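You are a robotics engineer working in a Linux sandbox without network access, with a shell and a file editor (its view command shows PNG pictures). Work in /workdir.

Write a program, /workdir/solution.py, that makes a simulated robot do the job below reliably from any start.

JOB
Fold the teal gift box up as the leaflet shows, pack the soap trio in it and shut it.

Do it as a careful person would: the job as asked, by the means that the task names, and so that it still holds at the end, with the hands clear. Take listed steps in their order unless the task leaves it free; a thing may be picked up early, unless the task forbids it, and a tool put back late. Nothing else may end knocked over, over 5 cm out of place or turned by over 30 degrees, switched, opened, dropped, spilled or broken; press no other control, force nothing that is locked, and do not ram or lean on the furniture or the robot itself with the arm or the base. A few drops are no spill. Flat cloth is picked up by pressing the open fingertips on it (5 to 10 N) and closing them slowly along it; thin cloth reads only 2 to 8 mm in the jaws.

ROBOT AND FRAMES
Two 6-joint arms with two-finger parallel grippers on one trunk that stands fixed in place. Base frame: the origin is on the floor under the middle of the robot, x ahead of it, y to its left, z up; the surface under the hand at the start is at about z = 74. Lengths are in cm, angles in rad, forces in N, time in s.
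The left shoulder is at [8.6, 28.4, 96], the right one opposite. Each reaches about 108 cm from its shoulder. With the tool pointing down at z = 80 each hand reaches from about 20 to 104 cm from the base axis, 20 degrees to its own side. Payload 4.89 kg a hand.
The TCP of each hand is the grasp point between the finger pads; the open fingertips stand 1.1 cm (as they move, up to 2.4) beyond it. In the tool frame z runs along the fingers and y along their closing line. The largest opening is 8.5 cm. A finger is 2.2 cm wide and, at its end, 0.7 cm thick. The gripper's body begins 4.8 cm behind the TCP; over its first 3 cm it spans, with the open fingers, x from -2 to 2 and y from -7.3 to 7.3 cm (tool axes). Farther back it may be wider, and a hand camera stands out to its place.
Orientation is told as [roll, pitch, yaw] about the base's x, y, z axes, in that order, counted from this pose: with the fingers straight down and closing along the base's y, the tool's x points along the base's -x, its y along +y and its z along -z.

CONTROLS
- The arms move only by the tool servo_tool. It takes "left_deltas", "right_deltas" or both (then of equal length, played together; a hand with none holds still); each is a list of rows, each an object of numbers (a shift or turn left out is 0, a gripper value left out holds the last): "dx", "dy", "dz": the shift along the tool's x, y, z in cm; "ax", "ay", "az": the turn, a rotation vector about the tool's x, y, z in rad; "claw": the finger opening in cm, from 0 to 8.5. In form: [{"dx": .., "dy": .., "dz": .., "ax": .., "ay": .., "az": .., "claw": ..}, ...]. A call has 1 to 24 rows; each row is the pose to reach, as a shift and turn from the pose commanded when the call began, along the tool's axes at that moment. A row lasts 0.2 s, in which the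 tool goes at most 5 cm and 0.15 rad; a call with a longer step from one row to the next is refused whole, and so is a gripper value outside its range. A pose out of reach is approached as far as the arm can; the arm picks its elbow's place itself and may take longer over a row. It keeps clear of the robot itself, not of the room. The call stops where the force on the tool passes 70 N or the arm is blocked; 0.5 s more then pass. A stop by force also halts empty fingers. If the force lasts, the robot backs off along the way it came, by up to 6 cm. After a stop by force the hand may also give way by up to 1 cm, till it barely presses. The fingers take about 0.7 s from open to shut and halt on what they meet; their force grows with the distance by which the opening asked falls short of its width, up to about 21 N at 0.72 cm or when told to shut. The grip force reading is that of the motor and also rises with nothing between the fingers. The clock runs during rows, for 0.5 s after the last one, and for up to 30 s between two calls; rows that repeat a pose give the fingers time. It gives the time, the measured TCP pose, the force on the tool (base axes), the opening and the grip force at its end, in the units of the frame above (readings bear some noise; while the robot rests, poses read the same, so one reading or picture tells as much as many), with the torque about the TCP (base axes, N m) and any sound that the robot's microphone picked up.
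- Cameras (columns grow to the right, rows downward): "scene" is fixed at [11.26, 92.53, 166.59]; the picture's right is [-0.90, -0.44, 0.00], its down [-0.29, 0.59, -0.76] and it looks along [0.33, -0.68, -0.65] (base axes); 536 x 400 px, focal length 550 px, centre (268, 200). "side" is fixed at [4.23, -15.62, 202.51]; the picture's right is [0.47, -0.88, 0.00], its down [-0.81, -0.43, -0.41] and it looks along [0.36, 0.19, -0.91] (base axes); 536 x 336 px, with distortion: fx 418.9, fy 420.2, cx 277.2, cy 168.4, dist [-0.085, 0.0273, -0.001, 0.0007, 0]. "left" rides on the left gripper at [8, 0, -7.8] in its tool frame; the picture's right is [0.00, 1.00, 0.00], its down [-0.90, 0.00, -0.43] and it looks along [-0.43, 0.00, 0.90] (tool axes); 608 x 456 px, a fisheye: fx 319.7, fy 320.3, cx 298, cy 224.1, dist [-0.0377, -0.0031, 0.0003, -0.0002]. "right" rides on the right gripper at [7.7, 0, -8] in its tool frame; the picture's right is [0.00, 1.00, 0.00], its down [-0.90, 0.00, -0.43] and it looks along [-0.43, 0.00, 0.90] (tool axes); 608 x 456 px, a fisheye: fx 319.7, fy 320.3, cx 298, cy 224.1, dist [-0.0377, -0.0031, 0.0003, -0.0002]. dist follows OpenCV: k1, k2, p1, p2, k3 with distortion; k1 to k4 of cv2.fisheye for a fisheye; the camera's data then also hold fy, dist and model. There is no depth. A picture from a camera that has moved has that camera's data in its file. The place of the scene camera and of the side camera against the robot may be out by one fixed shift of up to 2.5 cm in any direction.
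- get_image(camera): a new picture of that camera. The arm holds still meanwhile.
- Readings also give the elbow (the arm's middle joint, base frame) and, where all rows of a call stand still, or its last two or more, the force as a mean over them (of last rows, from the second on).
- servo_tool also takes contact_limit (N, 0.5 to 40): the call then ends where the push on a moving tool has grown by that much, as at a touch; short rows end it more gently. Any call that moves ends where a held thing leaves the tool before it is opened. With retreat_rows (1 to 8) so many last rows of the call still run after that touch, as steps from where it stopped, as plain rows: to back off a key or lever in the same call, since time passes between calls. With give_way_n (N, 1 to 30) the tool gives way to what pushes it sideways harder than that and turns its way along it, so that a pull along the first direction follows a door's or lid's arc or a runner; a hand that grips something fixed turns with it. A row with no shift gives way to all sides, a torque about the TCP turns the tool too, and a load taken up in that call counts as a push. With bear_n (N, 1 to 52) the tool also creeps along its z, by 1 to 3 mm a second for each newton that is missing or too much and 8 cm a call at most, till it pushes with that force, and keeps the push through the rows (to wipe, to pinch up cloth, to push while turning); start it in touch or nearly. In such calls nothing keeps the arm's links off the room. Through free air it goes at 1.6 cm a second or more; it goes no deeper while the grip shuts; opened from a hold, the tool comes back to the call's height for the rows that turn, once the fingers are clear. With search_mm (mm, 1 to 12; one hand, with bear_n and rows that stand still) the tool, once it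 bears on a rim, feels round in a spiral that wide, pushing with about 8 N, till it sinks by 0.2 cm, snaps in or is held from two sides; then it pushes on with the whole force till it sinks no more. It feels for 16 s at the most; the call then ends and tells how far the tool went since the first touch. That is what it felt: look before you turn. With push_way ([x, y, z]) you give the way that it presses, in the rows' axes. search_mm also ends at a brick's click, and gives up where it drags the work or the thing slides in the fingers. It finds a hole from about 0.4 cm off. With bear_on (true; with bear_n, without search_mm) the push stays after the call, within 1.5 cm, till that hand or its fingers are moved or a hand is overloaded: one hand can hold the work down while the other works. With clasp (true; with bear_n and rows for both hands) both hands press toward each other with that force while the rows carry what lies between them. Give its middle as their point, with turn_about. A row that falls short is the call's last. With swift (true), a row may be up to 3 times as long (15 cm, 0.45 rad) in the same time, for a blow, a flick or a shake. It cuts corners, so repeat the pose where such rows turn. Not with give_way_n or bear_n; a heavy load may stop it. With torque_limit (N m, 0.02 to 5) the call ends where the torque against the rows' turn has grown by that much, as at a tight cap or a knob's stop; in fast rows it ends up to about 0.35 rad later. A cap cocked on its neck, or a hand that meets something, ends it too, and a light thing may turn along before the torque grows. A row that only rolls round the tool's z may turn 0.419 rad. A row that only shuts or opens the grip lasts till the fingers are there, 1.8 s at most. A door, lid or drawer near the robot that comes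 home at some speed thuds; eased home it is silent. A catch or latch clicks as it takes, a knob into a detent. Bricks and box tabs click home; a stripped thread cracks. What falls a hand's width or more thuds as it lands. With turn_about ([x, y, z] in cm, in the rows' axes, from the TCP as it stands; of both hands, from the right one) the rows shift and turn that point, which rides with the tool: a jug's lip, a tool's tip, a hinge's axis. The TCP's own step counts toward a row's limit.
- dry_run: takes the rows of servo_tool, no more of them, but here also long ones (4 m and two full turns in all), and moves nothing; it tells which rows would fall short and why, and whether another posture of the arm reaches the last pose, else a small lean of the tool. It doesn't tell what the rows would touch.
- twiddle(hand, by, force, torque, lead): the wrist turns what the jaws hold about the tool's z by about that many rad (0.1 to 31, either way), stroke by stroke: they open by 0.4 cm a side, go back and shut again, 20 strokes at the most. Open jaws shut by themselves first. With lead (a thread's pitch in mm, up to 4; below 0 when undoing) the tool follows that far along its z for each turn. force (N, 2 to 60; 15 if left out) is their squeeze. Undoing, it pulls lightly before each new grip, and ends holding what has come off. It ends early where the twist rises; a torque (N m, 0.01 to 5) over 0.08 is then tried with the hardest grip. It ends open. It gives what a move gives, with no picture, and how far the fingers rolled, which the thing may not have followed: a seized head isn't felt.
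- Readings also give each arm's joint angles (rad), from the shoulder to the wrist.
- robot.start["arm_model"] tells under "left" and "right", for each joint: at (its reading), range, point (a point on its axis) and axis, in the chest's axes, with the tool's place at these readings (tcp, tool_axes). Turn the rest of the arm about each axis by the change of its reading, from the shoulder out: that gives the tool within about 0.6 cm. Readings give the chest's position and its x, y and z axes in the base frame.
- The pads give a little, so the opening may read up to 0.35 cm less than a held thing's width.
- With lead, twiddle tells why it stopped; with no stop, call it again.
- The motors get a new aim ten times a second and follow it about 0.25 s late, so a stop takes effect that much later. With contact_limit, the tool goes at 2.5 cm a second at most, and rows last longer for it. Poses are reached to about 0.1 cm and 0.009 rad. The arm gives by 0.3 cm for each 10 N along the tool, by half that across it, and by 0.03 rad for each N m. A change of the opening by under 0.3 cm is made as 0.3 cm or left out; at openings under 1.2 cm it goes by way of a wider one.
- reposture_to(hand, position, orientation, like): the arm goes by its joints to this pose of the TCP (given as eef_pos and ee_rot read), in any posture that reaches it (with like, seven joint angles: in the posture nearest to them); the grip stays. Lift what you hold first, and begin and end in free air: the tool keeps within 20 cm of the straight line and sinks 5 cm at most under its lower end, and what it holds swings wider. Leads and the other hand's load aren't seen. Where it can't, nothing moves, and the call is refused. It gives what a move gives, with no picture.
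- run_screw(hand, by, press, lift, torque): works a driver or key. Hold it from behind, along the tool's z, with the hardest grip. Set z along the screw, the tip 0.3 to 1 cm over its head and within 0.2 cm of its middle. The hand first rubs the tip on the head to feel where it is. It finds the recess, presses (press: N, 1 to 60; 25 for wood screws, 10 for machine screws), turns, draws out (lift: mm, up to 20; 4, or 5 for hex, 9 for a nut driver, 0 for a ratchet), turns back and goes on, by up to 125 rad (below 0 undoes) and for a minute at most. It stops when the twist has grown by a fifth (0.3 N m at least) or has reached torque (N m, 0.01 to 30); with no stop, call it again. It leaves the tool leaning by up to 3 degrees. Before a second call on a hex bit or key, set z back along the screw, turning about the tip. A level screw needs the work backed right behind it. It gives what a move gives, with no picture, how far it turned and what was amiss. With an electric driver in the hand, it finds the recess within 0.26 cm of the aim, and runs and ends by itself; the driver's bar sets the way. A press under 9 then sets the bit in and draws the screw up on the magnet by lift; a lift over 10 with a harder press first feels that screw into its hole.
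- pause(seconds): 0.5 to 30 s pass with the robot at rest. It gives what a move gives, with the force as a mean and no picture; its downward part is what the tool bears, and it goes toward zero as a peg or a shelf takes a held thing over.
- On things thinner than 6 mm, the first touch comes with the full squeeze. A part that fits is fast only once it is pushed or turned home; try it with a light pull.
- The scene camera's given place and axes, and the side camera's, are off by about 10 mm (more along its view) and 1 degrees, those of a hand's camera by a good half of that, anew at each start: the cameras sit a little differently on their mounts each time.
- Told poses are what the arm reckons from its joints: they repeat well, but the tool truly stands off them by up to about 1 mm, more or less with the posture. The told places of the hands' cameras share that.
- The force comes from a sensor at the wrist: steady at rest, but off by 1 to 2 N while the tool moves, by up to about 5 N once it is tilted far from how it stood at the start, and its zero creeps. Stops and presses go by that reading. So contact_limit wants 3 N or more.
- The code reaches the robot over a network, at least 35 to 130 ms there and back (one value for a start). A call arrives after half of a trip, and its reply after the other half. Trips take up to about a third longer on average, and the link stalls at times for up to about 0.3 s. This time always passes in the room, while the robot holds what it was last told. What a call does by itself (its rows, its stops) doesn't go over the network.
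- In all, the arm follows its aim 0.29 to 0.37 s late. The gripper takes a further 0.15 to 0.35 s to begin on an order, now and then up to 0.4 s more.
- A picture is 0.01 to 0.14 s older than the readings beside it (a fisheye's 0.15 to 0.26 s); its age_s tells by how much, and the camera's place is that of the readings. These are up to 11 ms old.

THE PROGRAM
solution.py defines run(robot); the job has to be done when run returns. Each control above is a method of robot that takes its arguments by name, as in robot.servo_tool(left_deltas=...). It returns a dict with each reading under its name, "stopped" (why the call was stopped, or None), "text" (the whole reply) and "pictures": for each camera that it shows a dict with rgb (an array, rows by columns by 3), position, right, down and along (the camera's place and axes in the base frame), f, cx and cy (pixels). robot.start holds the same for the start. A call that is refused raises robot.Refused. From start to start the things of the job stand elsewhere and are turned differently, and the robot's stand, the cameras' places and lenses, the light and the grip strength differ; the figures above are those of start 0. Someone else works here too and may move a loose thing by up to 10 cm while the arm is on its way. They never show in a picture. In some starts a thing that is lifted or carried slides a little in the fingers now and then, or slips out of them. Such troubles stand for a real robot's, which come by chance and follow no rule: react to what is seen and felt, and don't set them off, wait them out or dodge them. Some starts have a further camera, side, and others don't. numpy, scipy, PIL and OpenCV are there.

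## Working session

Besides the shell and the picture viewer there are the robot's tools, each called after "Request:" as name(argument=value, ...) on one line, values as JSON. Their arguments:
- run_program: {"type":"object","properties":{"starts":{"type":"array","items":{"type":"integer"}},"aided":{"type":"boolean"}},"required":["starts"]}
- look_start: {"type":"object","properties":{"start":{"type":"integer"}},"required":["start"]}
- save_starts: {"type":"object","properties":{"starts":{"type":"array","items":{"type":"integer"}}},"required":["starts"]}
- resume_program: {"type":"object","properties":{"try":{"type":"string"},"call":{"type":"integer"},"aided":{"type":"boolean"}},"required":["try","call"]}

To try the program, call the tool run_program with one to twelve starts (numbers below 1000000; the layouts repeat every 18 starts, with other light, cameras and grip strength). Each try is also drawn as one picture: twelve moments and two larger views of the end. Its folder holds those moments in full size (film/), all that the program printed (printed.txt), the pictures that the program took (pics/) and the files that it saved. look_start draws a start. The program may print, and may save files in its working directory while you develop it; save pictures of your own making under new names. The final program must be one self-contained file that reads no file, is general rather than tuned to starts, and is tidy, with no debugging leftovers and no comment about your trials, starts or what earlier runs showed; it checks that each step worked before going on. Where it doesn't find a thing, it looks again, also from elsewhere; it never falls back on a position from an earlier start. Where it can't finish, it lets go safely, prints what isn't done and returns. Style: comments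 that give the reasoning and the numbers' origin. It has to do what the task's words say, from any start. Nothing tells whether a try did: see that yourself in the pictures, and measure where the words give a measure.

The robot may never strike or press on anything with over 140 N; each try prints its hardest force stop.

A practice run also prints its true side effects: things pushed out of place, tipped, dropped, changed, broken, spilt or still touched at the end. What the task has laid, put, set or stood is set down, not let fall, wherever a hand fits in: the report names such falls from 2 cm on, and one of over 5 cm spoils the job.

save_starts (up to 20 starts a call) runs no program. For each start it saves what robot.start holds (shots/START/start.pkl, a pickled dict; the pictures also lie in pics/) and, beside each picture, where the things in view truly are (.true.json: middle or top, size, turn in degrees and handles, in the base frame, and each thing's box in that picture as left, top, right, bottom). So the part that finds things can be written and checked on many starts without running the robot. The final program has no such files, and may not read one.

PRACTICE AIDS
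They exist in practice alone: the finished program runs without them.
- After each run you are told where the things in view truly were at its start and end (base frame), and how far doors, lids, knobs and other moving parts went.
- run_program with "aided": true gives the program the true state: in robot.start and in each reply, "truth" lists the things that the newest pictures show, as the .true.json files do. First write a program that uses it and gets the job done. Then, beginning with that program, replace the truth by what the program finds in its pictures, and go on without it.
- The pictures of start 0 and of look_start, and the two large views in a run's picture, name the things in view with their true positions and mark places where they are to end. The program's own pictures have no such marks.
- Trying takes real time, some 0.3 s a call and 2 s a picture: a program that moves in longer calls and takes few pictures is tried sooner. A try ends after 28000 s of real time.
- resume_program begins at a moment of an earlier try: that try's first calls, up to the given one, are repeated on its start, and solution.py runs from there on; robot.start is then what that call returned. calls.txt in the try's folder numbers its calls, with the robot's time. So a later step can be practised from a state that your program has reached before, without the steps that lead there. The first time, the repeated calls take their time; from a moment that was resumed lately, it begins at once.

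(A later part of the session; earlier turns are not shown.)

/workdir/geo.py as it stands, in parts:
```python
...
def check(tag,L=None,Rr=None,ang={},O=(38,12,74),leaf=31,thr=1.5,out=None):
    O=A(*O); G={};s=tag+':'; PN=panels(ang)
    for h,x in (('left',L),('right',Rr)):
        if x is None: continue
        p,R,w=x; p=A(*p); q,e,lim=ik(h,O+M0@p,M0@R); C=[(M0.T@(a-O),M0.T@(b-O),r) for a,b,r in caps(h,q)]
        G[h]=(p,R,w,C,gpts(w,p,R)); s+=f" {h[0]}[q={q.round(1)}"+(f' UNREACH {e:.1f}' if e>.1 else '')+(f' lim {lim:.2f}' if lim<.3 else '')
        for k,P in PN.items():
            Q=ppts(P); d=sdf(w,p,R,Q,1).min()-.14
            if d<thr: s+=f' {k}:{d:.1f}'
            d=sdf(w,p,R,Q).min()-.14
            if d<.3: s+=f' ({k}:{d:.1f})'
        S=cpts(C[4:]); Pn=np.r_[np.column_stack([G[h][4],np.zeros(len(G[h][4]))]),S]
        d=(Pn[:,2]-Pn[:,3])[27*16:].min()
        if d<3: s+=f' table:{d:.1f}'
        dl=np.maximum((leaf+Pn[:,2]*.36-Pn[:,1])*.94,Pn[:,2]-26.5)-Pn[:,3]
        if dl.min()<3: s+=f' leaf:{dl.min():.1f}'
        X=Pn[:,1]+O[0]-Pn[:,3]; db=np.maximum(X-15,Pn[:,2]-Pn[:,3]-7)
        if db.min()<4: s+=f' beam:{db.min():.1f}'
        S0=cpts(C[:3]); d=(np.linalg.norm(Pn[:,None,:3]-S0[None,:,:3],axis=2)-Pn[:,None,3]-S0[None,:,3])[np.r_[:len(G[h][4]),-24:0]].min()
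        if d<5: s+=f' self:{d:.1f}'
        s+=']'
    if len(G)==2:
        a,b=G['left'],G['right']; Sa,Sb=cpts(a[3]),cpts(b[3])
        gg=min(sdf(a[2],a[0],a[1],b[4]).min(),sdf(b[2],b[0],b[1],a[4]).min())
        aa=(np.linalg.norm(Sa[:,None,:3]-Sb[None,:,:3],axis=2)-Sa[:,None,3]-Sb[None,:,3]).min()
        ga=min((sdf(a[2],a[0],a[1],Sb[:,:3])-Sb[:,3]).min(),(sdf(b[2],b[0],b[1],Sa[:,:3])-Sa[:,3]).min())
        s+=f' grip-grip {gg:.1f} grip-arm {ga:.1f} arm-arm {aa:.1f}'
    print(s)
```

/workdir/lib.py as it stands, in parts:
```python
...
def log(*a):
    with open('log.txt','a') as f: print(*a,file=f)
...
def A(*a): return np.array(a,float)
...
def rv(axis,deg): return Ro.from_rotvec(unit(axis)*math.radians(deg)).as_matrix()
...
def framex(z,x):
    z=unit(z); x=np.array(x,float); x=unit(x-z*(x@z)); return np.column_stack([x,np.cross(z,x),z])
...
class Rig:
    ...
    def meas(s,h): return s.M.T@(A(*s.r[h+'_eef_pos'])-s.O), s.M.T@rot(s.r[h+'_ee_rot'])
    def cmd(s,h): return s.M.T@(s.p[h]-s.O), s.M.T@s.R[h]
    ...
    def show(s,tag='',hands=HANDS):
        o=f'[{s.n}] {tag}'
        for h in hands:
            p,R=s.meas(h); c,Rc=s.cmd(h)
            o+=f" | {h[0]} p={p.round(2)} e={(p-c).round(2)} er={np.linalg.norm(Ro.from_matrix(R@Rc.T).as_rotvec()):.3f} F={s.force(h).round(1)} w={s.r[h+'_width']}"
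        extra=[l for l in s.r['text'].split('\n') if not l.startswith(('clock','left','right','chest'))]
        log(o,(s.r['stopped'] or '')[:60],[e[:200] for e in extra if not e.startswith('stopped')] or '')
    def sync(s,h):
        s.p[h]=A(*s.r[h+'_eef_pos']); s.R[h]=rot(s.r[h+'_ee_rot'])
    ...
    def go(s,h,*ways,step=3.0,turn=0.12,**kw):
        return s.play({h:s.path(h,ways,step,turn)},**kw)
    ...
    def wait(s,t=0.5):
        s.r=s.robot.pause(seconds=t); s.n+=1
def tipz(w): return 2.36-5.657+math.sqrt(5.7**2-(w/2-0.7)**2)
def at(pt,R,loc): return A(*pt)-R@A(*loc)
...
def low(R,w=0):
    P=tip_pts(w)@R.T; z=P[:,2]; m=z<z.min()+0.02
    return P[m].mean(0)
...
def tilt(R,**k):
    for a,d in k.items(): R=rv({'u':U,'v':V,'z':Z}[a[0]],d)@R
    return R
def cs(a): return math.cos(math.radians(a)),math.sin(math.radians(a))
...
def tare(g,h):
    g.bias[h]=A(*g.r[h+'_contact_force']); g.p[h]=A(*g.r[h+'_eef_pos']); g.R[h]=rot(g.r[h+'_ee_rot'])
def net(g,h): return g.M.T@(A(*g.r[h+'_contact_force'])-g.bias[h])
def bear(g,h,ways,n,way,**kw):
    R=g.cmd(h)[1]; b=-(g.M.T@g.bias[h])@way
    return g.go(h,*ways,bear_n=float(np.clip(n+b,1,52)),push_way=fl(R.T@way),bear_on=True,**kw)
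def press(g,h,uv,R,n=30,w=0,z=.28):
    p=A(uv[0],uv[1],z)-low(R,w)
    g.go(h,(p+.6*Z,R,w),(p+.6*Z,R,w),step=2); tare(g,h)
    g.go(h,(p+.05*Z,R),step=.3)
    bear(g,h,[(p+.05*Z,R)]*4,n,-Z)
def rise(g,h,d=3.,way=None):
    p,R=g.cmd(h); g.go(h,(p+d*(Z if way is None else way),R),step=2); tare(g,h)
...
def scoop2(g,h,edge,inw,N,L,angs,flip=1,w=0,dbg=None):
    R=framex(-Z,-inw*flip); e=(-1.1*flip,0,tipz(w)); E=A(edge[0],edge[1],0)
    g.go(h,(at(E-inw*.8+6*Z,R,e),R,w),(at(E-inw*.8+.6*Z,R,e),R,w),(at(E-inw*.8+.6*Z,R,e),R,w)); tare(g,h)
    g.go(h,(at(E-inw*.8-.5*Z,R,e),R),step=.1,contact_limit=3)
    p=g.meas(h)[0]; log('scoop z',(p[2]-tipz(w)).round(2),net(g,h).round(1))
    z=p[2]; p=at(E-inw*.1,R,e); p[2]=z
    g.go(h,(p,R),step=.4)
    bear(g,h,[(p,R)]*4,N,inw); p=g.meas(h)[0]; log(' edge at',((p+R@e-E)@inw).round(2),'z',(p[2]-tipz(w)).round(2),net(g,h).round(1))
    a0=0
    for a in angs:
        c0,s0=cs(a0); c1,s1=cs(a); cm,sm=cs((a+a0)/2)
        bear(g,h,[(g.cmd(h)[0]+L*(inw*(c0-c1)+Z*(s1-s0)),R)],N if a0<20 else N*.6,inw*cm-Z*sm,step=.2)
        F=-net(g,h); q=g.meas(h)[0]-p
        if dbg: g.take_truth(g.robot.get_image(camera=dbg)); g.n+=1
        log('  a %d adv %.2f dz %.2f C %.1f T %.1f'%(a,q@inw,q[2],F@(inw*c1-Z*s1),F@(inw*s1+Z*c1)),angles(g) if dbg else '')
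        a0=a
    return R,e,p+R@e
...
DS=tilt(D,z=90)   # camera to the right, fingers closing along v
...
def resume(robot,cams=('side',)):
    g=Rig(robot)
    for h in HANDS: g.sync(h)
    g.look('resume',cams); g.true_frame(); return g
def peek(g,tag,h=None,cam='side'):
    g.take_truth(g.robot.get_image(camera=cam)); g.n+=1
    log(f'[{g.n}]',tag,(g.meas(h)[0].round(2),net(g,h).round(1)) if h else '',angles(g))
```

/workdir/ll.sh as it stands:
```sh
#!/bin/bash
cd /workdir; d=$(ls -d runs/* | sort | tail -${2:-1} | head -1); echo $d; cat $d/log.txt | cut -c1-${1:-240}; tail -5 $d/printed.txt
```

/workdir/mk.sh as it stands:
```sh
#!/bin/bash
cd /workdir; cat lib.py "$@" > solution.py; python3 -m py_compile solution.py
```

Request:
resume_program(try="019_start1", call=60, aided=true)

```text
start 1: the program ran to its end; ended at 139 s after 21 calls; force stops 0; side effects: soap box is still touched; picture: runs/020_start1/film.png
truly, at the start (base frame, cm): teal gift box middle [39.3, 22.1, 74.1], turned -88.0 degrees; soap trio middle [49.3, -8.7, 75.4], turned -147.0 degrees; teal gift box inside top [39.7, 22.1, 74.3], turned -88.0 degrees; teal gift box right lid wing middle [56.1, 12.5, 74.1], turned to 0.0 degrees (shut 90.0, open 0.0); teal gift box right back ear middle [47.8, 10.9, 74.1], turned to 0.0 degrees (shut 90.0, open 0.0); leaflet middle [81.5, 4.7, 87.3], turned -91.0 degrees; teal gift box left lid wing middle [55.5, 32.7, 74.1], turned to 0.0 degrees (shut 90.0, open 0.0); teal gift box left back ear middle [47.1, 33.8, 74.1], turned to 0.0 degrees (shut 90.0, open 0.0); teal gift box left inner wall middle [38.8, 40.0, 74.1], turned to 0.0 degrees (shut 90.0, open 0.0); teal gift box right inner wall middle [39.8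, 4.2, 74.1], turned to 0.0 degrees (shut 90.0, open 0.0); teal gift box right wall top middle [39.7, 7.2, 74.1], turned to 0.0 degrees (shut 90.0, open 0.0); teal gift box left wall top middle [38.8, 37.1, 74.1], turned to 0.0 degrees (shut 90.0, open 0.0); teal gift box right outer wall middle [39.6, 10.1, 74.1], turned to -0.0 degrees (shut 90.0, open 0.0); teal gift box left outer wall middle [38.9, 34.1, 74.1], turned to -0.0 degrees (shut 90.0, open 0.0); teal gift box lid middle [55.7, 22.6, 74.1], turned to -0.0 degrees (shut 90.0, open 0.0); teal gift box back wall middle [47.6, 22.4, 74.1], turned to -0.0 degrees (shut 90.0, open 0.0)
truly, at the end (base frame, cm): teal gift box middle [39.9, 3.8, 74.1], turned -88.0 degrees; soap trio middle [52.1, -31.1, 75.4], turned -90.0 degrees; teal gift box inside top [40.3, 3.8, 74.3], turned -88.0 degrees; teal gift box front wall middle [31.6, 3.6, 74.2], turned to 0.0 degrees (shut 90.0, open 0.0); teal gift box left outer wall middle [39.6, 15.8, 74.2], turned to 0.0 degrees (shut 90.0, open 0.0); teal gift box tuck flap middle [63.9, 4.4, 76.4], turned to 1.0 degrees (shut 90.0, open 0.0); teal gift box left front ear middle [31.4, 15.0, 74.2], turned to 0.1 degrees (shut 90.0, open 0.0); teal gift box lid middle [56.3, 4.2, 75.1], turned to 9.6 degrees (shut 90.0, open 0.0); teal gift box back wall middle [48.2, 4.0, 74.1], turned to -0.0 degrees (shut 90.0, open 0.0); teal gift box left wall top middle [39.5, 18.8, 74.2], turned to 0.4 degrees (shut 90.0, open 0.0); teal gift box left back ear middle [47.8, 15.5, 74.2], turned to 0.1 degrees (shut 90.0, open 0.0); teal gift box right outer wall middle [40.2, -8.2, 74.2], turned to 0.0 degrees (shut 90.0, open 0.0); teal gift box right front ear middle [32.0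, -7.9, 74.2], turned to 0.0 degrees (shut 90.0, open 0.0); teal gift box left lid wing middle [56.1, 14.3, 75.1], turned to 0.0 degrees (shut 90.0, open 0.0); teal gift box right lid wing middle [56.6, -5.9, 75.1], turned to 0.0 degrees (shut 90.0, open 0.0); teal gift box left inner wall middle [39.4, 21.7, 74.2], turned to -0.0 degrees (shut 90.0, open 0.0)
truly, parts that move: teal gift box right lid wing turns from 90 (shut) to 0 (open) degrees: 0 at the start, 0 to 0 on the way, 0 at the end; teal gift box right back ear turns from 90 (shut) to 0 (open) degrees: 0 at the start, 0 to 0 on the way, 0 at the end; teal gift box left lid wing turns from 90 (shut) to 0 (open) degrees: 0 at the start, 0 to 0 on the way, 0 at the end; teal gift box left back ear turns from 90 (shut) to 0 (open) degrees: 0 at the start, 0 to 0.1 on the way, 0.1 at the end; teal gift box left inner wall turns from 90 (shut) to 0 (open) degrees: 0 at the start, 0 to 0 on the way, -0 at the end; teal gift box right inner wall turns from 90 (shut) to 0 (open) degrees: 0 at the start, 0 to 0 on the way, 0 at the end; teal gift box right wall top turns from 90 (shut) to 0 (open) degrees: 0 at the start, -0.2 to 0 on the way, -0.2 at the end; teal gift box left wall top turns from 90 (shut) to 0 (open) degrees: 0 at the start, 0 to 0.4 on the way, 0.4 at the end
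```

```bash
cd /workdir && ./ll.sh 330; tail -3 runs/019_start1/calls.txt
```

```text
runs/020_start1
[1] LOOK resume: ([39.9, 3.8, 74.1], -88.0, 0) F=0 B=-0 LFe=0 RFe=0 LBe=0 RBe=0 Lo=0 Lt=0 Li=-0 Ro=0 Rt=-0 lid=30 tuck=1
[4] down (array([-0.05, 18.98,  6.49]), array([-0.2, -0.5,  0.3])) lid=22 tuck=1
[6] down (array([-0.01, 19.  ,  5.53]), array([-0.1,  0.2,  0.4])) lid=17 tuck=1
[8] down (array([-0.02, 18.96,  4.62]), array([-0.1,  0.4,  0.9])) lid=12 tuck=1
[10] down (array([-0.03, 19.02,  3.51]), array([0. , 0.3, 1.2])) lid=5 tuck=1
[12] down (array([-0.  , 18.99,  2.87]), array([-0.1,  0.3,  1.2])) lid=1 tuck=1
[14] released (array([-0.06, 18.96, 12.  ]), array([-0.2, -0.4, -0.7])) lid=13 tuck=1
[17] down (array([-0.04, 18.96,  2.81]), array([ 0.1, -0.2,  0.5])) lid=1 tuck=1
[19] released after 15s (array([-0.03, 18.96, 11.99]), array([-0.1, -0.3, -0.1])) lid=10 tuck=1
[21] 30s later (array([-0.05, 18.95, 11.98]), array([-0.2,  0. , -0.3])) lid=10 tuck=1
58 71.6 s get_image
59 75.8 s servo_tool
60 75.8 s get_image
```

```bash
cd /workdir && cat >> lib.py <<'E'
TIP=2.36
def lean(yaw,t,d):
    """tool turned by yaw from D (camera direction: 0 front, 90 right), body leaning t deg toward direction d (same scale)"""
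    c,s=cs(d); return rv(np.cross(Z,A(s,-c,0)),t)@rv(Z,yaw)@D
def mirror(ways,s):
    if s>0: return ways
    S=np.diag([-1.,1,1]); Y=np.diag([1.,-1,1])
    return [(S@A(*w[0]),S@w[1]@Y)+tuple(w[2:]) for w in ways]
def tipat(pt,R,w=0): return (A(*pt)-R[:,2]*tipz(w),R,w)
def back_push():
    W=[]
    for th,r,t,k in ((40,20.9,20,1.5),(55,20.9,25,2),(70,20.9,25,3),(85,17,25,0),(100,14,25,0),(115,11,25,0),(130,9,20,0),(145,8,10,0),(160,7,0,0),(173,7,0,0)):
        c,s=cs(th); R=lean(0,t,180); n=A(0,s,-c)*.14
        e=(1.1,0,TIP-k); W.append((at(A(0,5.65+r*c,.14+r*s)+n,R,e),R,0,th))
    return W
def front_push():
    W=[]
    for th,r in ((25,5.3),(50,5.3),(75,5.3),(90,4.3),(110,4.3),(130,4.3),(150,4.3),(165,4.3),(177,4.3)):
        c,s=cs(th); n=A(0,-s,-c)*.14; P=A(2.6,-5.63-r*c,.14+r*s)+n
        if th<90: P[2]=min(P[2]-1.2,3.8)
        W.append((at(P,D,(-1.1,0,TIP)),D,0,th))
    return W
def ear_push(sv):
    W=[]
    for ph,du,dv in ((0,3.7,-2.6),(0,3.7,-1.3),(35,3.8,.5),(65,2.9,2.3),(90,1.4,3.2),(120,-.5,3.6),(150,-2.3,3.2),(170,-3.4,1.9),(178,-3.6,1.0)):
        if sv<0: R=D
        else: R=lean(np.interp(ph,(0,90,180),(130,85,0)),np.interp(ph,(0,90,180),(35,30,22)),np.interp(ph,(0,90,180),(130,85,0)))
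        W.append(tipat((8.99+du,sv*(5.64-dv),1.9),R)+(ph,))
    return W
E
cat > t.py <<'E'
from geo import *
import geo
def holdpose(uv,R,w=0): return (A(*uv,.3)-low(R,w),R,w)
O=(32,0,74)
check('tuck0',holdpose((-2,16),lean(0,45,-75)),((0,28.4,2.4),D,0),O=O,leaf=32.5)
check('tuck90',holdpose((-2,16),lean(0,45,-75)),((0,23,6),D,0),{'tuck':90},O=O,leaf=32.5)
check('pinch',holdpose((-2,-2),lean(0,45,-70)),((0,22.3,2.7),DS,8.5),{'tuck':40},O=O,leaf=32.5)
O=(44,0,74)
check('fs',holdpose((-1,3),lean(0,42,-110)),((0,-12.7,2.4),D,3),{'B':45},O=O,leaf=21)
check('fs70',holdpose((-1,3),lean(0,42,-110)),((0,-8.5,6.4),D,3),{'B':45,'F':70},O=O,leaf=21)
L=holdpose((-17.8,0),lean(-90,20,-90),6)
for w in back_push(): check('bp%d'%w[3],L,w[:3],{'B':w[3],'F':30},O=O,leaf=21,thr=.8)
for w in front_push()[::4]: check('fp%d'%w[3],L,w[:3],{'F':w[3],'B':80},O=O,leaf=21,thr=.8)
for w in ear_push(-1)[::2]: check('fe%d'%w[3],None,w[:3],{'F':82,'B':82,'RFe':w[3]},O=O,leaf=21,thr=.8)
for w in ear_push(1): check('be%d'%w[3],None,w[:3],{'F':82,'B':86,'RBe':w[3],'RFe':0},O=O,leaf=21,thr=.8)
E
sed -i 's/s+=f" {h\[0\]}\[q={q.round(1)}"+/s+=f" {h[0]}["+/' geo.py; python3 t.py | sed 's/ (floor:[-0-9.]*)//; s/grip-grip/gg/; s/grip-arm/ga/; s/arm-arm/aa/'
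```

```text
tuck0: l[ lid:1.2 (lid:-0.0)] r[ leaf:1.7] gg 0.8 ga 5.8 aa 10.4
tuck90: l[ lid:1.2 (lid:-0.0)] r[ (tuck:-0.2)] gg 0.9 ga 4.3 aa 8.0
pinch: l[ lim 0.21 floor:1.2 beam:2.2] r[] gg 13.2 ga 17.1 aa 20.3
fs: l[ floor:1.3 B:1.4 lid:0.7 Lw:0.6] r[] gg 4.1 ga 6.2 aa 8.4
fs70: l[ floor:1.3 B:1.4 lid:0.7 Lw:0.6] r[ (F:-0.2)] gg 1.0 ga 4.9 aa 6.2
bp40: l[ (Li:0.1)] r[ (tuck:-0.0) leaf:-3.3] gg 21.4 ga 23.3 aa 28.8
bp55: l[ (Li:0.1)] r[ (tuck:0.0) leaf:0.7] gg 20.1 ga 22.4 aa 27.3
bp70: l[ (Li:0.1)] r[ (tuck:-0.2)] gg 17.1 ga 19.3 aa 24.5
bp85: l[ (Li:0.1)] r[ (tuck:0.1)] gg 15.0 ga 17.0 aa 22.2
bp100: l[ (Li:0.1)] r[ (lid:0.0)] gg 12.1 ga 14.3 aa 19.2
bp115: l[ (Li:0.1)] r[] gg 10.1 ga 12.5 aa 17.1
bp130: l[ (Li:0.1)] r[ (lid:0.2)] gg 8.9 ga 11.7 aa 15.7
bp145: l[ (Li:0.1)] r[ (lid:0.2)] gg 8.3 ga 11.4 aa 14.6
bp160: l[ (Li:0.1)] r[ (lid:0.2)] gg 8.0 ga 11.4 aa 14.1
bp173: l[ (Li:0.1)] r[ (B:0.2) (lid:0.1)] gg 8.0 ga 11.2 aa 13.9
fp25: l[ (Li:0.1)] r[ (F:-0.1)] gg 12.7 ga 15.9 aa 17.9
fp110: l[ (Li:0.1)] r[ (F:0.0)] gg 10.8 ga 14.3 aa 17.2
fp177: l[ (Li:0.1)] r[ (F:0.0)] gg 10.6 ga 13.5 aa 16.6
fe0: r[ F:0.8]
fe35: r[ F:0.8 (RFe:-0.4)]
fe90: r[ RFe:0.7 (RFe:-0.0)]
fe150: r[ (RFe:0.2)]
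fe178: r[ F:0.6 (F:0.0) (RFe:-0.1)]
be0: r[]
be0: r[ (RBe:-0.2)]
be35: r[ Rw:-0.1 (Rw:-0.1)]
be65: r[ Rw:0.4]
be90: r[ (RBe:0.2) Rw:0.2 (Rw:0.2)]
be120: r[ (RBe:0.3) Rw:0.6]
be150: r[]
be170: r[ (RBe:0.3)]
be178: r[ (B:0.0) (RBe:-0.1) lid:0.0 (lid:0.0) Rw:0.2 (Rw:0.2)]
```

```bash
cd /workdir && cat >> lib.py <<'E'
def hold_at(g,h,uv,R,n=35,w=0,via=None):
    p=A(*uv,.28)-low(R,w)
    g.go(h,(p+7*Z,R,w),step=4,turn=.14); press(g,h,uv,R,n,w)
def do_tuck(g,dbg=None):
    h='right'
    hold_at(g,'left',(-3.5,16),lean(0,45,-75),35); g.show('hold',['left'])
    g.go(h,((16,26,12),D,0),step=4,turn=.14)
    R,e,E=scoop2(g,h,(0,26.55),-V,14,4.6,(12,26,45),flip=-1,dbg=dbg)
    v0=E[1]-4.63
    g.go(h,(at((0,v0+1.8,3.3),R,e),R),(at((0,v0-.9,3.3),R,e),R),step=.7); peek(g,'tuck',h)
    g.go(h,((0,v0+5,7),R),((12,24,14),R)); peek(g,'tuck rest',h)
    return v0
def do_lift(g,v0):
    h='right'
    rise(g,'left',5); hold_at(g,'left',(-2,-2),lean(0,45,-70),35); g.show('hold',['left'])
    P=A(0,v0,3.1)
    g.go(h,(P+9*Z+.4*V,DS,8.5),(P+.4*V,DS),step=3,turn=.14); tare(g,h)
    g.go(h,(P+.2*V,DS,6),(P+.1*V,DS,4),(P,DS,2),(P,DS,0),(P,DS,0),(P,DS,0)); g.show('pinched',[h]); peek(g,'pinched',h)
    C=A(0,v0-16.27,.14); loc=(0,0,2.96)
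    for th in (10,20,35,50,70,85,100):
        c,s=cs(th); R=tilt(DS,u=max(0,th-85)); r=16.27+.1+th*.003
        g.go(h,(at(C+r*A(0,c,s),R,loc),R),step=1); peek(g,'lift%d'%th,h)
    g.wait(5)
    c,s=cs(70); g.go(h,(at(C+16.4*A(0,c,s),DS,loc),DS),step=1); p=g.cmd(h)[0]
    g.go(h,(p,DS,8.5),(p,DS,8.5),(p+7*Z,DS)); peek(g,'let go',h)
E
cat > e1.py <<'E'
def run(robot):
    g=resume(robot)
    v0=do_tuck(g); log('v0',v0); do_lift(g,v0)
E
./mk.sh e1.py; sed -n 22,26p runs/018_start1/calls.txt
```

```text
22 29.3 s get_image
23 29.4 s get_image
24 29.6 s get_image
25 31.7 s servo_tool
26 33.3 s servo_tool
```

Request:
resume_program(try="018_start1", call=24, aided=true)

```text
start 1: the program ran to its end; ended at 96 s after 43 calls; force stops 0; side effects: soap box is still touched; picture: runs/021_start1/film.png
truly, at the start (base frame, cm): teal gift box middle [39.3, 22.1, 74.1], turned -88.0 degrees; soap trio middle [49.3, -8.7, 75.4], turned -147.0 degrees; teal gift box inside top [39.7, 22.1, 74.3], turned -88.0 degrees; teal gift box right lid wing middle [56.1, 12.5, 74.1], turned to 0.0 degrees (shut 90.0, open 0.0); teal gift box right back ear middle [47.8, 10.9, 74.1], turned to 0.0 degrees (shut 90.0, open 0.0); leaflet middle [81.5, 4.7, 87.3], turned -91.0 degrees; teal gift box left lid wing middle [55.5, 32.7, 74.1], turned to 0.0 degrees (shut 90.0, open 0.0); teal gift box left back ear middle [47.1, 33.8, 74.1], turned to 0.0 degrees (shut 90.0, open 0.0); teal gift box left inner wall middle [38.8, 40.0, 74.1], turned to 0.0 degrees (shut 90.0, open 0.0); teal gift box right inner wall middle [39.8, 4.2, 74.1], turned to 0.0 degrees (shut 90.0, open 0.0); teal gift box right wall top middle [39.7, 7.2, 74.1], turned to 0.0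 degrees (shut 90.0, open 0.0); teal gift box left wall top middle [38.8, 37.1, 74.1], turned to 0.0 degrees (shut 90.0, open 0.0); teal gift box right outer wall middle [39.6, 10.1, 74.1], turned to -0.0 degrees (shut 90.0, open 0.0); teal gift box left outer wall middle [38.9, 34.1, 74.1], turned to -0.0 degrees (shut 90.0, open 0.0); teal gift box lid middle [55.7, 22.6, 74.1], turned to -0.0 degrees (shut 90.0, open 0.0); teal gift box back wall middle [47.6, 22.4, 74.1], turned to -0.0 degrees (shut 90.0, open 0.0)
truly, at the end (base frame, cm): teal gift box middle [39.9, 3.8, 74.1], turned -88.0 degrees; soap trio middle [52.1, -31.1, 75.4], turned -90.0 degrees; teal gift box inside top [40.3, 3.8, 74.3], turned -88.0 degrees; teal gift box front wall middle [31.7, 3.6, 74.2], turned to 0.0 degrees (shut 90.0, open 0.0); teal gift box left outer wall middle [39.6, 15.8, 74.2], turned to 0.0 degrees (shut 90.0, open 0.0); teal gift box back wall middle [48.3, 4.0, 74.1], turned to -0.0 degrees (shut 90.0, open 0.0); teal gift box left front ear middle [31.4, 15.0, 74.2], turned to 0.1 degrees (shut 90.0, open 0.0); teal gift box left wall top middle [39.5, 18.8, 74.2], turned to 0.4 degrees (shut 90.0, open 0.0); teal gift box left back ear middle [47.8, 15.5, 74.2], turned to 0.1 degrees (shut 90.0, open 0.0); teal gift box right outer wall middle [40.3, -8.2, 74.2], turned to 0.0 degrees (shut 90.0, open 0.0); teal gift box left inner wall middle [39.4, 21.7, 74.2], turned to -0.0 degrees (shut 90.0, open 0.0); teal gift box right front ear middle [32.1, -7.9, 74.2], turned to 0.0 degrees (shut 90.0, open 0.0); teal gift box right back ear middle [48.4, -7.4, 74.2], turned to 0.0 degrees (shut 90.0, open 0.0); teal gift box right wall top middle [40.4, -11.2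, 74.2], turned to -0.2 degrees (shut 90.0, open 0.0); teal gift box lid middle [56.4, 4.3, 74.2], turned to 0.0 degrees (shut 90.0, open 0.0); teal gift box left lid wing middle [56.2, 14.4, 74.2], turned to 0.2 degrees (shut 90.0, open 0.0)
truly, parts that move: teal gift box right lid wing turns from 90 (shut) to 0 (open) degrees: 0 at the start, 0 to 0 on the way, 0 at the end; teal gift box right back ear turns from 90 (shut) to 0 (open) degrees: 0 at the start, 0 to 0 on the way, 0 at the end; teal gift box left lid wing turns from 90 (shut) to 0 (open) degrees: 0 at the start, 0 to 0.2 on the way, 0.2 at the end; teal gift box left back ear turns from 90 (shut) to 0 (open) degrees: 0 at the start, 0 to 0.1 on the way, 0.1 at the end; teal gift box left inner wall turns from 90 (shut) to 0 (open) degrees: 0 at the start, 0 to 0 on the way, -0 at the end; teal gift box right inner wall turns from 90 (shut) to 0 (open) degrees: 0 at the start, 0 to 0.2 on the way, 0.2 at the end; teal gift box right wall top turns from 90 (shut) to 0 (open) degrees: 0 at the start, -0.2 to 0.2 on the way, -0.2 at the end; teal gift box left wall top turns from 90 (shut) to 0 (open) degrees: 0 at the start, 0 to 0.4 on the way, 0.4 at the end
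```

```bash
cd /workdir && ./ll.sh 330
```

```text
runs/021_start1
[1] LOOK resume: ([39.9, 3.8, 74.2], -88.0, 0) F=0 B=0 LFe=0 RFe=0 LBe=0 RBe=0 Lo=0 Lt=0 Li=-0 Ro=0 Rt=-0 Ri=0 Lw=0
[5] hold | l p=[-3.86 16.67  2.38] e=[-0.24 -0.14  0.78] er=0.017 F=[-0.1 -4.2 36.2] w=0.0  
scoop z 0.06 [ 0.6 -0.4  0.9]
 edge at 0.02 z 0.28 [-2.2 14.3 -0.1]
  a 12 adv 0.11 dz 0.87 C 13.8 T 4.4 
  a 26 adv 1.89 dz 1.44 C 0.3 T 0.1 
  a 45 adv 5.29 dz 1.09 C 0.4 T 0.5 
[15] tuck (array([-0.06, 22.01,  5.56]), array([ 0.3, -0.1, -0.1])) 
[17] tuck rest (array([11.98, 23.89, 13.87]), array([-0.6, -0.7, -0.5])) 
v0 21.898043735917945
[22] hold | l p=[-2.84 -1.46  2.42] e=[-0.22 -0.09  0.78] er=0.020 F=[ 0.4 -0.1 37.3] w=0.0  
[24] pinched | r p=[-0.02 21.98  3.16] e=[-0.02  0.08  0.06] er=0.006 F=[ 0.7  0.2 -0.3] w=0.0  
[25] pinched (array([-0.02, 21.98,  3.16]), array([ 0.5,  0.6, -0.7])) 
[27] lift10 (array([ 0.02, 21.86,  5.99]), array([-0.4,  0.4, -0.9])) 
[29] lift20 (array([-0.04, 21.08,  8.78]), array([ 0.3,  0.2, -1. ])) 
[31] lift35 (array([ 0.02, 19.15, 12.56]), array([-0.3,  0.2, -1.2])) 
[33] lift50 (array([ 0.01, 16.26, 15.73]), array([ 0.5,  0.2, -0.4])) 
[35] lift70 (array([ 0.01, 11.33, 18.63]), array([ 0.1,  0.6, -0.6])) 
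[37] lift85 (array([ 0.01,  7.11, 19.71]), array([-0.1,  0.4, -0.7])) 
[39] lift100 (array([ 0.  ,  2.02, 19.49]), array([-0.3,  1. , -0.2])) 
[43] let go (array([ 0.04, 11.25, 25.53]), array([ 0.1,  0.6, -0.4])) 
```

```bash
cd /workdir && cat > e1.py <<'E'
def run(robot):
    g=resume(robot); h='right'
    g.go(h,((16,26,12),D,0),step=4,turn=.14)
    R=D; e=(1.1,0,TIP); E=A(0,26.55,0); inw=-V
    def st(tag): p,Rm=g.meas(h); log(tag,(p+Rm@A(*e)-E).round(2),net(g,h).round(1),(g.r['stopped'] or '')[:50])
    for pre,N in ((0,14),(.3,14)):
        g.go(h,(at(E-inw*.8+6*Z,R,e),R,0),(at(E-inw*.8+.6*Z,R,e),R),(at(E-inw*.8+.6*Z,R,e),R)); tare(g,h); st('above')
        g.go(h,(at(E-inw*.8-.5*Z,R,e),R),step=.1,contact_limit=3); st('touch')
        g.wait(.5); st('wait'); g.sync(h)
        z=g.meas(h)[0][2]; p=at(E-inw*.15,R,e); p[2]=z-pre
        g.go(h,(p,R),step=.3); st('near')
        for n in (5,10,N): bear(g,h,[(g.cmd(h)[0],R)]*3,n,inw); st('bear')
        if pre==0: g.go(h,(at(E-inw*1.5+Z,R,e),R)); continue
        a0=0;L=4.6
        for a in (8,16,26,36,46):
            c0,s0=cs(a0); c1,s1=cs(a); cm,sm=cs((a+a0)/2)
            bear(g,h,[(g.cmd(h)[0]+L*(inw*(c0-c1)+Z*(s1-s0)),R)],N,inw*cm-Z*sm,step=.25); st('a%d'%a); a0=a
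        peek(g,'end',h,'right')
E
./mk.sh e1.py; sed -n 26,32p runs/021_start1/calls.txt
```

```text
26 32.0 s servo_tool
27 33.8 s servo_tool
28 35.0 s servo_tool
29 36.6 s servo_tool
30 39.8 s servo_tool
31 42.4 s servo_tool
32 44.8 s servo_tool
```

Request:
resume_program(try="021_start1", call=29, aided=true)

```text
start 1: the program ran to its end; ended at 71 s after 23 calls; force stops 0; side effects: soap box lid is still touched; soap box flap is still touched; picture: runs/022_start1/film.png
truly, at the start (base frame, cm): teal gift box middle [39.3, 22.1, 74.1], turned -88.0 degrees; soap trio middle [49.3, -8.7, 75.4], turned -147.0 degrees; teal gift box inside top [39.7, 22.1, 74.3], turned -88.0 degrees; teal gift box right lid wing middle [56.1, 12.5, 74.1], turned to 0.0 degrees (shut 90.0, open 0.0); teal gift box right back ear middle [47.8, 10.9, 74.1], turned to 0.0 degrees (shut 90.0, open 0.0); leaflet middle [81.5, 4.7, 87.3], turned -91.0 degrees; teal gift box left lid wing middle [55.5, 32.7, 74.1], turned to 0.0 degrees (shut 90.0, open 0.0); teal gift box left back ear middle [47.1, 33.8, 74.1], turned to 0.0 degrees (shut 90.0, open 0.0); teal gift box left inner wall middle [38.8, 40.0, 74.1], turned to 0.0 degrees (shut 90.0, open 0.0); teal gift box right inner wall middle [39.8, 4.2, 74.1], turned to 0.0 degrees (shut 90.0, open 0.0); teal gift box right wall top middle [39.7, 7.2, 74.1], turned to 0.0 degrees (shut 90.0, open 0.0); teal gift box left wall top middle [38.8, 37.1, 74.1], turned to 0.0 degrees (shut 90.0, open 0.0); teal gift box right outer wall middle [39.6, 10.1, 74.1], turned to -0.0 degrees (shut 90.0, open 0.0); teal gift box left outer wall middle [38.9, 34.1, 74.1], turned to -0.0 degrees (shut 90.0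, open 0.0); teal gift box lid middle [55.7, 22.6, 74.1], turned to -0.0 degrees (shut 90.0, open 0.0); teal gift box back wall middle [47.6, 22.4, 74.1], turned to -0.0 degrees (shut 90.0, open 0.0)
truly, at the end (base frame, cm): teal gift box middle [39.9, 3.8, 74.2], turned -88.0 degrees; soap trio middle [52.1, -31.1, 75.4], turned -90.0 degrees; teal gift box inside top [40.3, 3.8, 74.3], turned -88.0 degrees; teal gift box lid middle [56.4, 4.2, 74.1], turned to 0.0 degrees (shut 90.0, open 0.0); teal gift box tuck flap middle [63.3, 4.4, 75.9], turned to 49.2 degrees (shut 90.0, open 0.0); teal gift box left lid wing middle [56.2, 14.3, 74.2], turned to 0.2 degrees (shut 90.0, open 0.0); teal gift box back wall middle [48.2, 4.0, 74.1], turned to -0.0 degrees (shut 90.0, open 0.0); teal gift box left back ear middle [47.8, 15.5, 74.2], turned to 0.1 degrees (shut 90.0, open 0.0); teal gift box right lid wing middle [56.8, -5.9, 74.1], turned to 0.0 degrees (shut 90.0, open 0.0); leaflet middle [81.5, 4.7, 87.3], turned -91.0 degrees; teal gift box right back ear middle [48.4, -7.5, 74.2], turned to 0.0 degrees (shut 90.0, open 0.0); teal gift box left outer wall middle [39.6, 15.8, 74.2], turned to 0.0 degrees (shut 90.0, open 0.0); teal gift box left wall top middle [39.5, 18.8, 74.2], turned to 0.4 degrees (shut 90.0, open 0.0); teal gift box left inner wall middle [39.5, 21.7, 74.2], turned to -0.0 degrees (shut 90.0, open 0.0); teal gift box right outer wall middle [40.2, -8.2, 74.2], turned to 0.0 degrees (shut 90.0, open 0.0); teal gift box right wall top middle [40.3, -11.2, 74.2], turned to -0.2 degrees (shut 90.0, open 0.0)
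truly, parts that move: teal gift box right lid wing turns from 90 (shut) to 0 (open) degrees: 0 at the start, 0 to 0 on the way, 0 at the end; teal gift box right back ear turns from 90 (shut) to 0 (open) degrees: 0 at the start, 0 to 0 on the way, 0 at the end; teal gift box left lid wing turns from 90 (shut) to 0 (open) degrees: 0 at the start, 0 to 0.2 on the way, 0.2 at the end; teal gift box left back ear turns from 90 (shut) to 0 (open) degrees: 0 at the start, 0 to 0.1 on the way, 0.1 at the end; teal gift box left inner wall turns from 90 (shut) to 0 (open) degrees: 0 at the start, 0 to 0 on the way, -0 at the end; teal gift box right inner wall turns from 90 (shut) to 0 (open) degrees: 0 at the start, 0 to 0.2 on the way, 0.2 at the end; teal gift box right wall top turns from 90 (shut) to 0 (open) degrees: 0 at the start, -0.2 to 0 on the way, -0.2 at the end; teal gift box left wall top turns from 90 (shut) to 0 (open) degrees: 0 at the start, 0 to 0.4 on the way, 0.4 at the end
```

```bash
cd /workdir && ./ll.sh 330
```

```text
runs/022_start1
[1] LOOK resume: ([40.0, 3.8, 74.2], -88.0, 0) B=-0 LBe=0 RBe=0 Lo=0 Lt=0 Li=-0 Ro=0 Rt=-0 Ri=0 lid=0 Lw=0 Rw=0 tuck=0
above [0.02 0.88 0.61] [0. 0. 0.] 
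touch [0.02 0.81 0.05] [0.3 0.2 1.7] stopped in row 10 (right hand): the force on the t
wait [-0.01  0.86  0.06] [ 0.3 -1.5  1.4] 
near [-0.02  0.17  0.07] [ 0.2 -1.   0.9] 
bear [0.01 0.   0.09] [-0.5  7.6 -0.7] 
bear [0.   0.   0.13] [-0.1  7.1  0.1] 
bear [0.   0.   0.13] [-0.1 12.2 -0.5] 
above [0.02 0.42 0.48] [0. 0. 0.] 
touch [-0.03  0.61  0.02] [0.5 0.6 1.5] stopped in row 8 (right hand): the force on the to
wait [-0.05  0.59  0.02] [0.5 0.7 1.8] 
near [0.   0.3  0.05] [-0.1  3.2  5.2] 
bear [0.03 0.22 0.04] [-0.1  3.2  5.4] 
bear [ 0.03 -0.    0.02] [0.2 7.3 3.6] 
bear [ 0.04 -0.01  0.02] [-0.  13.3  1.9] 
a8 [ 0.03 -0.02  0.45] [-1.  14.  -1.4] 
a16 [ 0.06 -0.16  1.09] [-2.1 15.6 -1.8] 
a26 [ 0.09 -0.48  2.02] [-0.9 13.1  1.5] 
a36 [ 0.09 -0.86  2.7 ] [ 0.4 14.8  4.3] 
a46 [ 0.08 -1.55  3.42] [ 0.1 12.7  6.5] 
[23] end (array([ 0.08, 26.07,  5.8 ]), array([ 0.1, 12.7,  6.5])) tuck=49
```

```bash
cd /workdir && python3 - <<'E'
s=open('lib.py').read()
s=s.replace("""    z=p[2]; p=at(E-inw*.1,R,e); p[2]=z
    g.go(h,(p,R),step=.4)
    bear(g,h,[(p,R)]*4,N,inw);""","""    z=p[2]; p=at(E-inw*.1,R,e); p[2]=z-.3
    g.go(h,(p,R),step=.4)
    bear(g,h,[(p,R)]*6,N,inw);""")
s=s.replace("N if a0<20 else N*.6,inw*cm-Z*sm,step=.2)","N if a0<20 else N*.7,inw*cm-Z*sm,step=.25)")
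open('lib.py','w').write(s)
E
cat > e1.py <<'E'
def run(robot):
    g=resume(robot)
    v0=do_tuck(g); log('v0',v0); do_lift(g,v0)
E
./mk.sh e1.py
```

```text
(no output)
```

Request:
resume_program(try="018_start1", call=24, aided=true)

```text
start 1: the program ran to its end; ended at 96 s after 43 calls; force stops 0; side effects: soap box is still touched; picture: runs/023_start1/film.png
truly, at the start (base frame, cm): teal gift box middle [39.3, 22.1, 74.1], turned -88.0 degrees; soap trio middle [49.3, -8.7, 75.4], turned -147.0 degrees; teal gift box inside top [39.7, 22.1, 74.3], turned -88.0 degrees; teal gift box right lid wing middle [56.1, 12.5, 74.1], turned to 0.0 degrees (shut 90.0, open 0.0); teal gift box right back ear middle [47.8, 10.9, 74.1], turned to 0.0 degrees (shut 90.0, open 0.0); leaflet middle [81.5, 4.7, 87.3], turned -91.0 degrees; teal gift box left lid wing middle [55.5, 32.7, 74.1], turned to 0.0 degrees (shut 90.0, open 0.0); teal gift box left back ear middle [47.1, 33.8, 74.1], turned to 0.0 degrees (shut 90.0, open 0.0); teal gift box left inner wall middle [38.8, 40.0, 74.1], turned to 0.0 degrees (shut 90.0, open 0.0); teal gift box right inner wall middle [39.8, 4.2, 74.1], turned to 0.0 degrees (shut 90.0, open 0.0); teal gift box right wall top middle [39.7, 7.2, 74.1], turned to 0.0 degrees (shut 90.0, open 0.0); teal gift box left wall top middle [38.8, 37.1, 74.1], turned to 0.0 degrees (shut 90.0, open 0.0); teal gift box right outer wall middle [39.6, 10.1, 74.1], turned to -0.0 degrees (shut 90.0, open 0.0); teal gift box left outer wall middle [38.9, 34.1, 74.1], turned to -0.0 degrees (shut 90.0, open 0.0); teal gift box lid middle [55.7, 22.6, 74.1], turned to -0.0 degrees (shut 90.0, open 0.0); teal gift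 box back wall middle [47.6, 22.4, 74.1], turned to -0.0 degrees (shut 90.0, open 0.0)
truly, at the end (base frame, cm): teal gift box middle [39.9, 3.8, 74.1], turned -89.0 degrees; soap trio middle [52.1, -31.1, 75.4], turned -90.0 degrees; teal gift box inside top [40.3, 3.8, 74.3], turned -89.0 degrees; teal gift box front wall middle [31.6, 3.6, 74.2], turned to 0.0 degrees (shut 90.0, open 0.0); teal gift box left outer wall middle [39.6, 15.8, 74.2], turned to 0.0 degrees (shut 90.0, open 0.0); teal gift box back wall middle [48.2, 4.0, 74.1], turned to -0.0 degrees (shut 90.0, open 0.0); teal gift box left front ear middle [31.4, 15.1, 74.2], turned to 0.1 degrees (shut 90.0, open 0.0); teal gift box left wall top middle [39.5, 18.8, 74.2], turned to 0.4 degrees (shut 90.0, open 0.0); teal gift box left back ear middle [47.8, 15.5, 74.2], turned to 0.1 degrees (shut 90.0, open 0.0); teal gift box right outer wall middle [40.2, -8.2, 74.2], turned to 0.0 degrees (shut 90.0, open 0.0); teal gift box left inner wall middle [39.4, 21.7, 74.2], turned to -0.0 degrees (shut 90.0, open 0.0); teal gift box right front ear middle [32.0, -7.8, 74.2], turned to 0.0 degrees (shut 90.0, open 0.0); teal gift box right back ear middle [48.4, -7.4, 74.2], turned to 0.0 degrees (shut 90.0, open 0.0); teal gift box right wall top middle [40.3, -11.2, 74.2], turned to -0.2 degrees (shut 90.0, open 0.0); teal gift box lid middle [56.3, 4.2, 74.1], turned to 0.0 degrees (shut 90.0, open 0.0); teal gift box left lid wing middle [56.2, 14.4, 74.2], turned to 0.2 degrees (shut 90.0, open 0.0)
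truly, parts that move: teal gift box right lid wing turns from 90 (shut) to 0 (open) degrees: 0 at the start, 0 to 0 on the way, 0 at the end; teal gift box right back ear turns from 90 (shut) to 0 (open) degrees: 0 at the start, 0 to 0 on the way, 0 at the end; teal gift box left lid wing turns from 90 (shut) to 0 (open) degrees: 0 at the start, 0 to 0.2 on the way, 0.2 at the end; teal gift box left back ear turns from 90 (shut) to 0 (open) degrees: 0 at the start, 0 to 0.1 on the way, 0.1 at the end; teal gift box left inner wall turns from 90 (shut) to 0 (open) degrees: 0 at the start, 0 to 0 on the way, -0 at the end; teal gift box right inner wall turns from 90 (shut) to 0 (open) degrees: 0 at the start, 0 to 0.2 on the way, 0.2 at the end; teal gift box right wall top turns from 90 (shut) to 0 (open) degrees: 0 at the start, -0.2 to 0 on the way, -0.2 at the end; teal gift box left wall top turns from 90 (shut) to 0 (open) degrees: 0 at the start, 0 to 0.4 on the way, 0.4 at the end
```

```bash
cd /workdir && ./ll.sh 330
```

```text
runs/023_start1
[1] LOOK resume: ([39.9, 3.8, 74.2], -88.0, 0) F=0 B=0 LFe=0 RFe=0 LBe=0 RBe=0 Lo=0 Lt=0 Li=-0 Ro=0 Rt=-0 Ri=0 Lw=0
[5] hold | l p=[-3.83 16.67  2.38] e=[-0.23 -0.12  0.76] er=0.018 F=[ 0.  -3.4 36.1] w=0.0  
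scoop z 0.05 [0.2 0.5 0.7]
 edge at 0.02 z 0.06 [-0.3 13.4  1.3]
  a 12 adv 0.06 dz 0.68 C 13.2 T 5.0 
  a 26 adv 0.43 dz 1.90 C 13.2 T 6.3 
  a 45 adv 2.58 dz 2.43 C -0.4 T 0.1 
[15] tuck (array([-0.03, 21.92,  5.43]), array([ 0. ,  0.4, -0.2])) tuck=8
[17] tuck rest (array([12.06, 23.69, 13.66]), array([-0.3, -0.3, -0.9])) tuck=8
v0 21.899377621788382
[22] hold | l p=[-2.84 -1.5   2.43] e=[-0.19 -0.1   0.72] er=0.022 F=[ 0.9 -0.5 34.4] w=0.0  
[24] pinched | r p=[ 0.05 21.92  3.08] e=[ 0.05  0.02 -0.02] er=0.004 F=[ 0.5  0.1 -0.4] w=0.0  
[25] pinched (array([ 0.05, 21.92,  3.08]), array([ 0.5,  0.2, -0.5])) tuck=8
[27] lift10 (array([ 0.04, 21.73,  5.93]), array([-0.3, -0.3, -0.6])) tuck=8
[29] lift20 (array([ 0.06, 21.06,  8.71]), array([ 0. ,  0. , -0.2])) tuck=8
[31] lift35 (array([ 0.1 , 19.13, 12.58]), array([ 0.1, -0.1, -0.1])) tuck=8
[33] lift50 (array([ 0.02, 16.27, 15.75]), array([ 0.3, -0. ,  0.1])) tuck=8
[35] lift70 (array([ 0.09, 11.25, 18.66]), array([ 0.2,  0.1, -0.6])) 
[37] lift85 (array([ 0.06,  7.08, 19.65]), array([ 0.3,  0.2, -0.3])) 
[39] lift100 (array([ 0.12,  1.97, 19.36]), array([-0.3,  0.8,  0.3])) 
[43] let go (array([ 0.16, 11.18, 25.5 ]), array([ 0.1,  0.1, -0.3])) 
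```

```bash
cd /workdir && cat >> lib.py <<'E'
def scoop3(g,h,edge,inw,N,L,flip=1,w=0,top=48):
    R=framex(-Z,-inw*flip); e=(-1.1*flip,0,tipz(w)); E=A(edge[0],edge[1],0); z=None
    for k in range(3):
        g.go(h,(at(E-inw*.8+(6 if k==0 else 4)*Z,R,e),R,w),(at(E-inw*.8+.5*Z,R,e),R,w),(at(E-inw*.8+.5*Z,R,e),R,w),turn=.14); tare(g,h)
        if z is None:
            g.go(h,(at(E-inw*.8-.5*Z,R,e),R),step=.1,contact_limit=3); z=g.meas(h)[0][2]
        p=at(E-inw*.8,R,e); p[2]=z-.3
        g.go(h,(p,R),(p+.7*inw,R),step=.4); p=p+.7*inw
        bear(g,h,[(p,R)]*5,N,inw); p=g.meas(h)[0]; log(' edge at',((p+R@e-E)@inw).round(2),'z',round(z-tipz(w),2),(p[2]-tipz(w)).round(2),net(g,h).round(1))
        a0=0; ok=True
        for a in (16,32,top):
            c0,s0=cs(a0); c1,s1=cs(a); cm,sm=cs((a+a0)/2)
            bear(g,h,[(g.cmd(h)[0]+L*(inw*(c0-c1)+Z*(s1-s0))+Z*(.2 if a0==0 else 0),R)],N if a<40 else .8*N,inw*cm-Z*sm,step=.35)
            F=-net(g,h); q=g.meas(h)[0]-p
            log('  a %d adv %.2f dz %.2f C %.1f T %.1f'%(a,q@inw,q[2],F@(inw*c1-Z*s1),F@(inw*s1+Z*c1))); a0=a
            if F@inw<2: ok=False; break
        if ok: return R,e,p+R@e
        g.go(h,(g.cmd(h)[0]+2*Z,R)); N+=3
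    raise RuntimeError('scoop')
E
sed -i 's/R,e,E=scoop2(g,h,(0,26.55),-V,14,4.6,(12,26,45),flip=-1,dbg=dbg)/R,e,E=scoop3(g,h,(0,26.55),-V,20,4.6,flip=-1)/; s/hold_at(g,.left.,(-3.5,16),lean(0,45,-75),35)/hold_at(g,"left",(-3,16),lean(0,45,-75),45)/' lib.py; sed -i 's/at((0,v0+1.8,3.3),R,e),R),(at((0,v0-.9,3.3),R,e),R)/at((0,v0+1.8,3.1),R,e),R),(at((0,v0-.9,3.1),R,e),R)/' lib.py; ./mk.sh e1.py
```

```text
(no output)
```

Request:
resume_program(try="018_start1", call=24, aided=true)

```text
start 1: the program ran to its end; ended at 95 s after 43 calls; force stops 0; side effects: soap box is still touched; picture: runs/024_start1/film.png
truly, at the start (base frame, cm): teal gift box middle [39.3, 22.1, 74.1], turned -88.0 degrees; soap trio middle [49.3, -8.7, 75.4], turned -147.0 degrees; teal gift box inside top [39.7, 22.1, 74.3], turned -88.0 degrees; teal gift box right lid wing middle [56.1, 12.5, 74.1], turned to 0.0 degrees (shut 90.0, open 0.0); teal gift box right back ear middle [47.8, 10.9, 74.1], turned to 0.0 degrees (shut 90.0, open 0.0); leaflet middle [81.5, 4.7, 87.3], turned -91.0 degrees; teal gift box left lid wing middle [55.5, 32.7, 74.1], turned to 0.0 degrees (shut 90.0, open 0.0); teal gift box left back ear middle [47.1, 33.8, 74.1], turned to 0.0 degrees (shut 90.0, open 0.0); teal gift box left inner wall middle [38.8, 40.0, 74.1], turned to 0.0 degrees (shut 90.0, open 0.0); teal gift box right inner wall middle [39.8, 4.2, 74.1], turned to 0.0 degrees (shut 90.0, open 0.0); teal gift box right wall top middle [39.7, 7.2, 74.1], turned to 0.0 degrees (shut 90.0, open 0.0); teal gift box left wall top middle [38.8, 37.1, 74.1], turned to 0.0 degrees (shut 90.0, open 0.0); teal gift box right outer wall middle [39.6, 10.1, 74.1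], turned to -0.0 degrees (shut 90.0, open 0.0); teal gift box left outer wall middle [38.9, 34.1, 74.1], turned to -0.0 degrees (shut 90.0, open 0.0); teal gift box lid middle [55.7, 22.6, 74.1], turned to -0.0 degrees (shut 90.0, open 0.0); teal gift box back wall middle [47.6, 22.4, 74.1], turned to -0.0 degrees (shut 90.0, open 0.0)
truly, at the end (base frame, cm): teal gift box middle [39.9, 3.8, 74.1], turned -89.0 degrees; soap trio middle [52.1, -31.1, 75.4], turned -90.0 degrees; teal gift box inside top [40.3, 3.8, 74.3], turned -89.0 degrees; teal gift box front wall middle [31.7, 3.6, 74.2], turned to 0.0 degrees (shut 90.0, open 0.0); teal gift box back wall middle [47.3, 4.0, 76.2], turned to 50.5 degrees (shut 90.0, open 0.0); teal gift box left outer wall middle [39.6, 15.8, 74.2], turned to 0.0 degrees (shut 90.0, open 0.0); teal gift box left front ear middle [31.5, 15.0, 74.2], turned to 0.1 degrees (shut 90.0, open 0.0); teal gift box tuck flap middle [56.3, 4.2, 89.1], turned to 25.1 degrees (shut 90.0, open 0.0); teal gift box left back ear middle [46.9, 15.4, 76.1], turned to 0.1 degrees (shut 90.0, open 0.0); teal gift box left wall top middle [39.5, 18.8, 74.2], turned to 0.4 degrees (shut 90.0, open 0.0); teal gift box right outer wall middle [40.2, -8.2, 74.2], turned to 0.0 degrees (shut 90.0, open 0.0); teal gift box left inner wall middle [39.5, 21.7, 74.2], turned to -0.0 degrees (shut 90.0, open 0.0); teal gift box lid middle [52.4, 4.1, 82.5], turned to 1.0 degrees (shut 90.0, open 0.0); teal gift box right front ear middle [32.1, -7.9, 74.2], turned to 0.0 degrees (shut 90.0, open 0.0); teal gift box right back ear middle [47.5, -7.5, 76.1], turned to 0.0 degrees (shut 90.0, open 0.0); teal gift box left lid wing middle [52.2, 14.2, 82.6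], turned to 0.4 degrees (shut 90.0, open 0.0)
truly, parts that move: teal gift box right lid wing turns from 90 (shut) to 0 (open) degrees: 0 at the start, 0 to 0.1 on the way, 0.1 at the end; teal gift box right back ear turns from 90 (shut) to 0 (open) degrees: 0 at the start, 0 to 0 on the way, 0 at the end; teal gift box left lid wing turns from 90 (shut) to 0 (open) degrees: 0 at the start, 0 to 0.4 on the way, 0.4 at the end; teal gift box left back ear turns from 90 (shut) to 0 (open) degrees: 0 at the start, 0 to 0.1 on the way, 0.1 at the end; teal gift box left inner wall turns from 90 (shut) to 0 (open) degrees: 0 at the start, 0 to 0 on the way, -0 at the end; teal gift box right inner wall turns from 90 (shut) to 0 (open) degrees: 0 at the start, 0 to 0.2 on the way, 0.2 at the end; teal gift box right wall top turns from 90 (shut) to 0 (open) degrees: 0 at the start, -0.2 to 0 on the way, -0.2 at the end; teal gift box left wall top turns from 90 (shut) to 0 (open) degrees: 0 at the start, 0 to 0.4 on the way, 0.4 at the end
```

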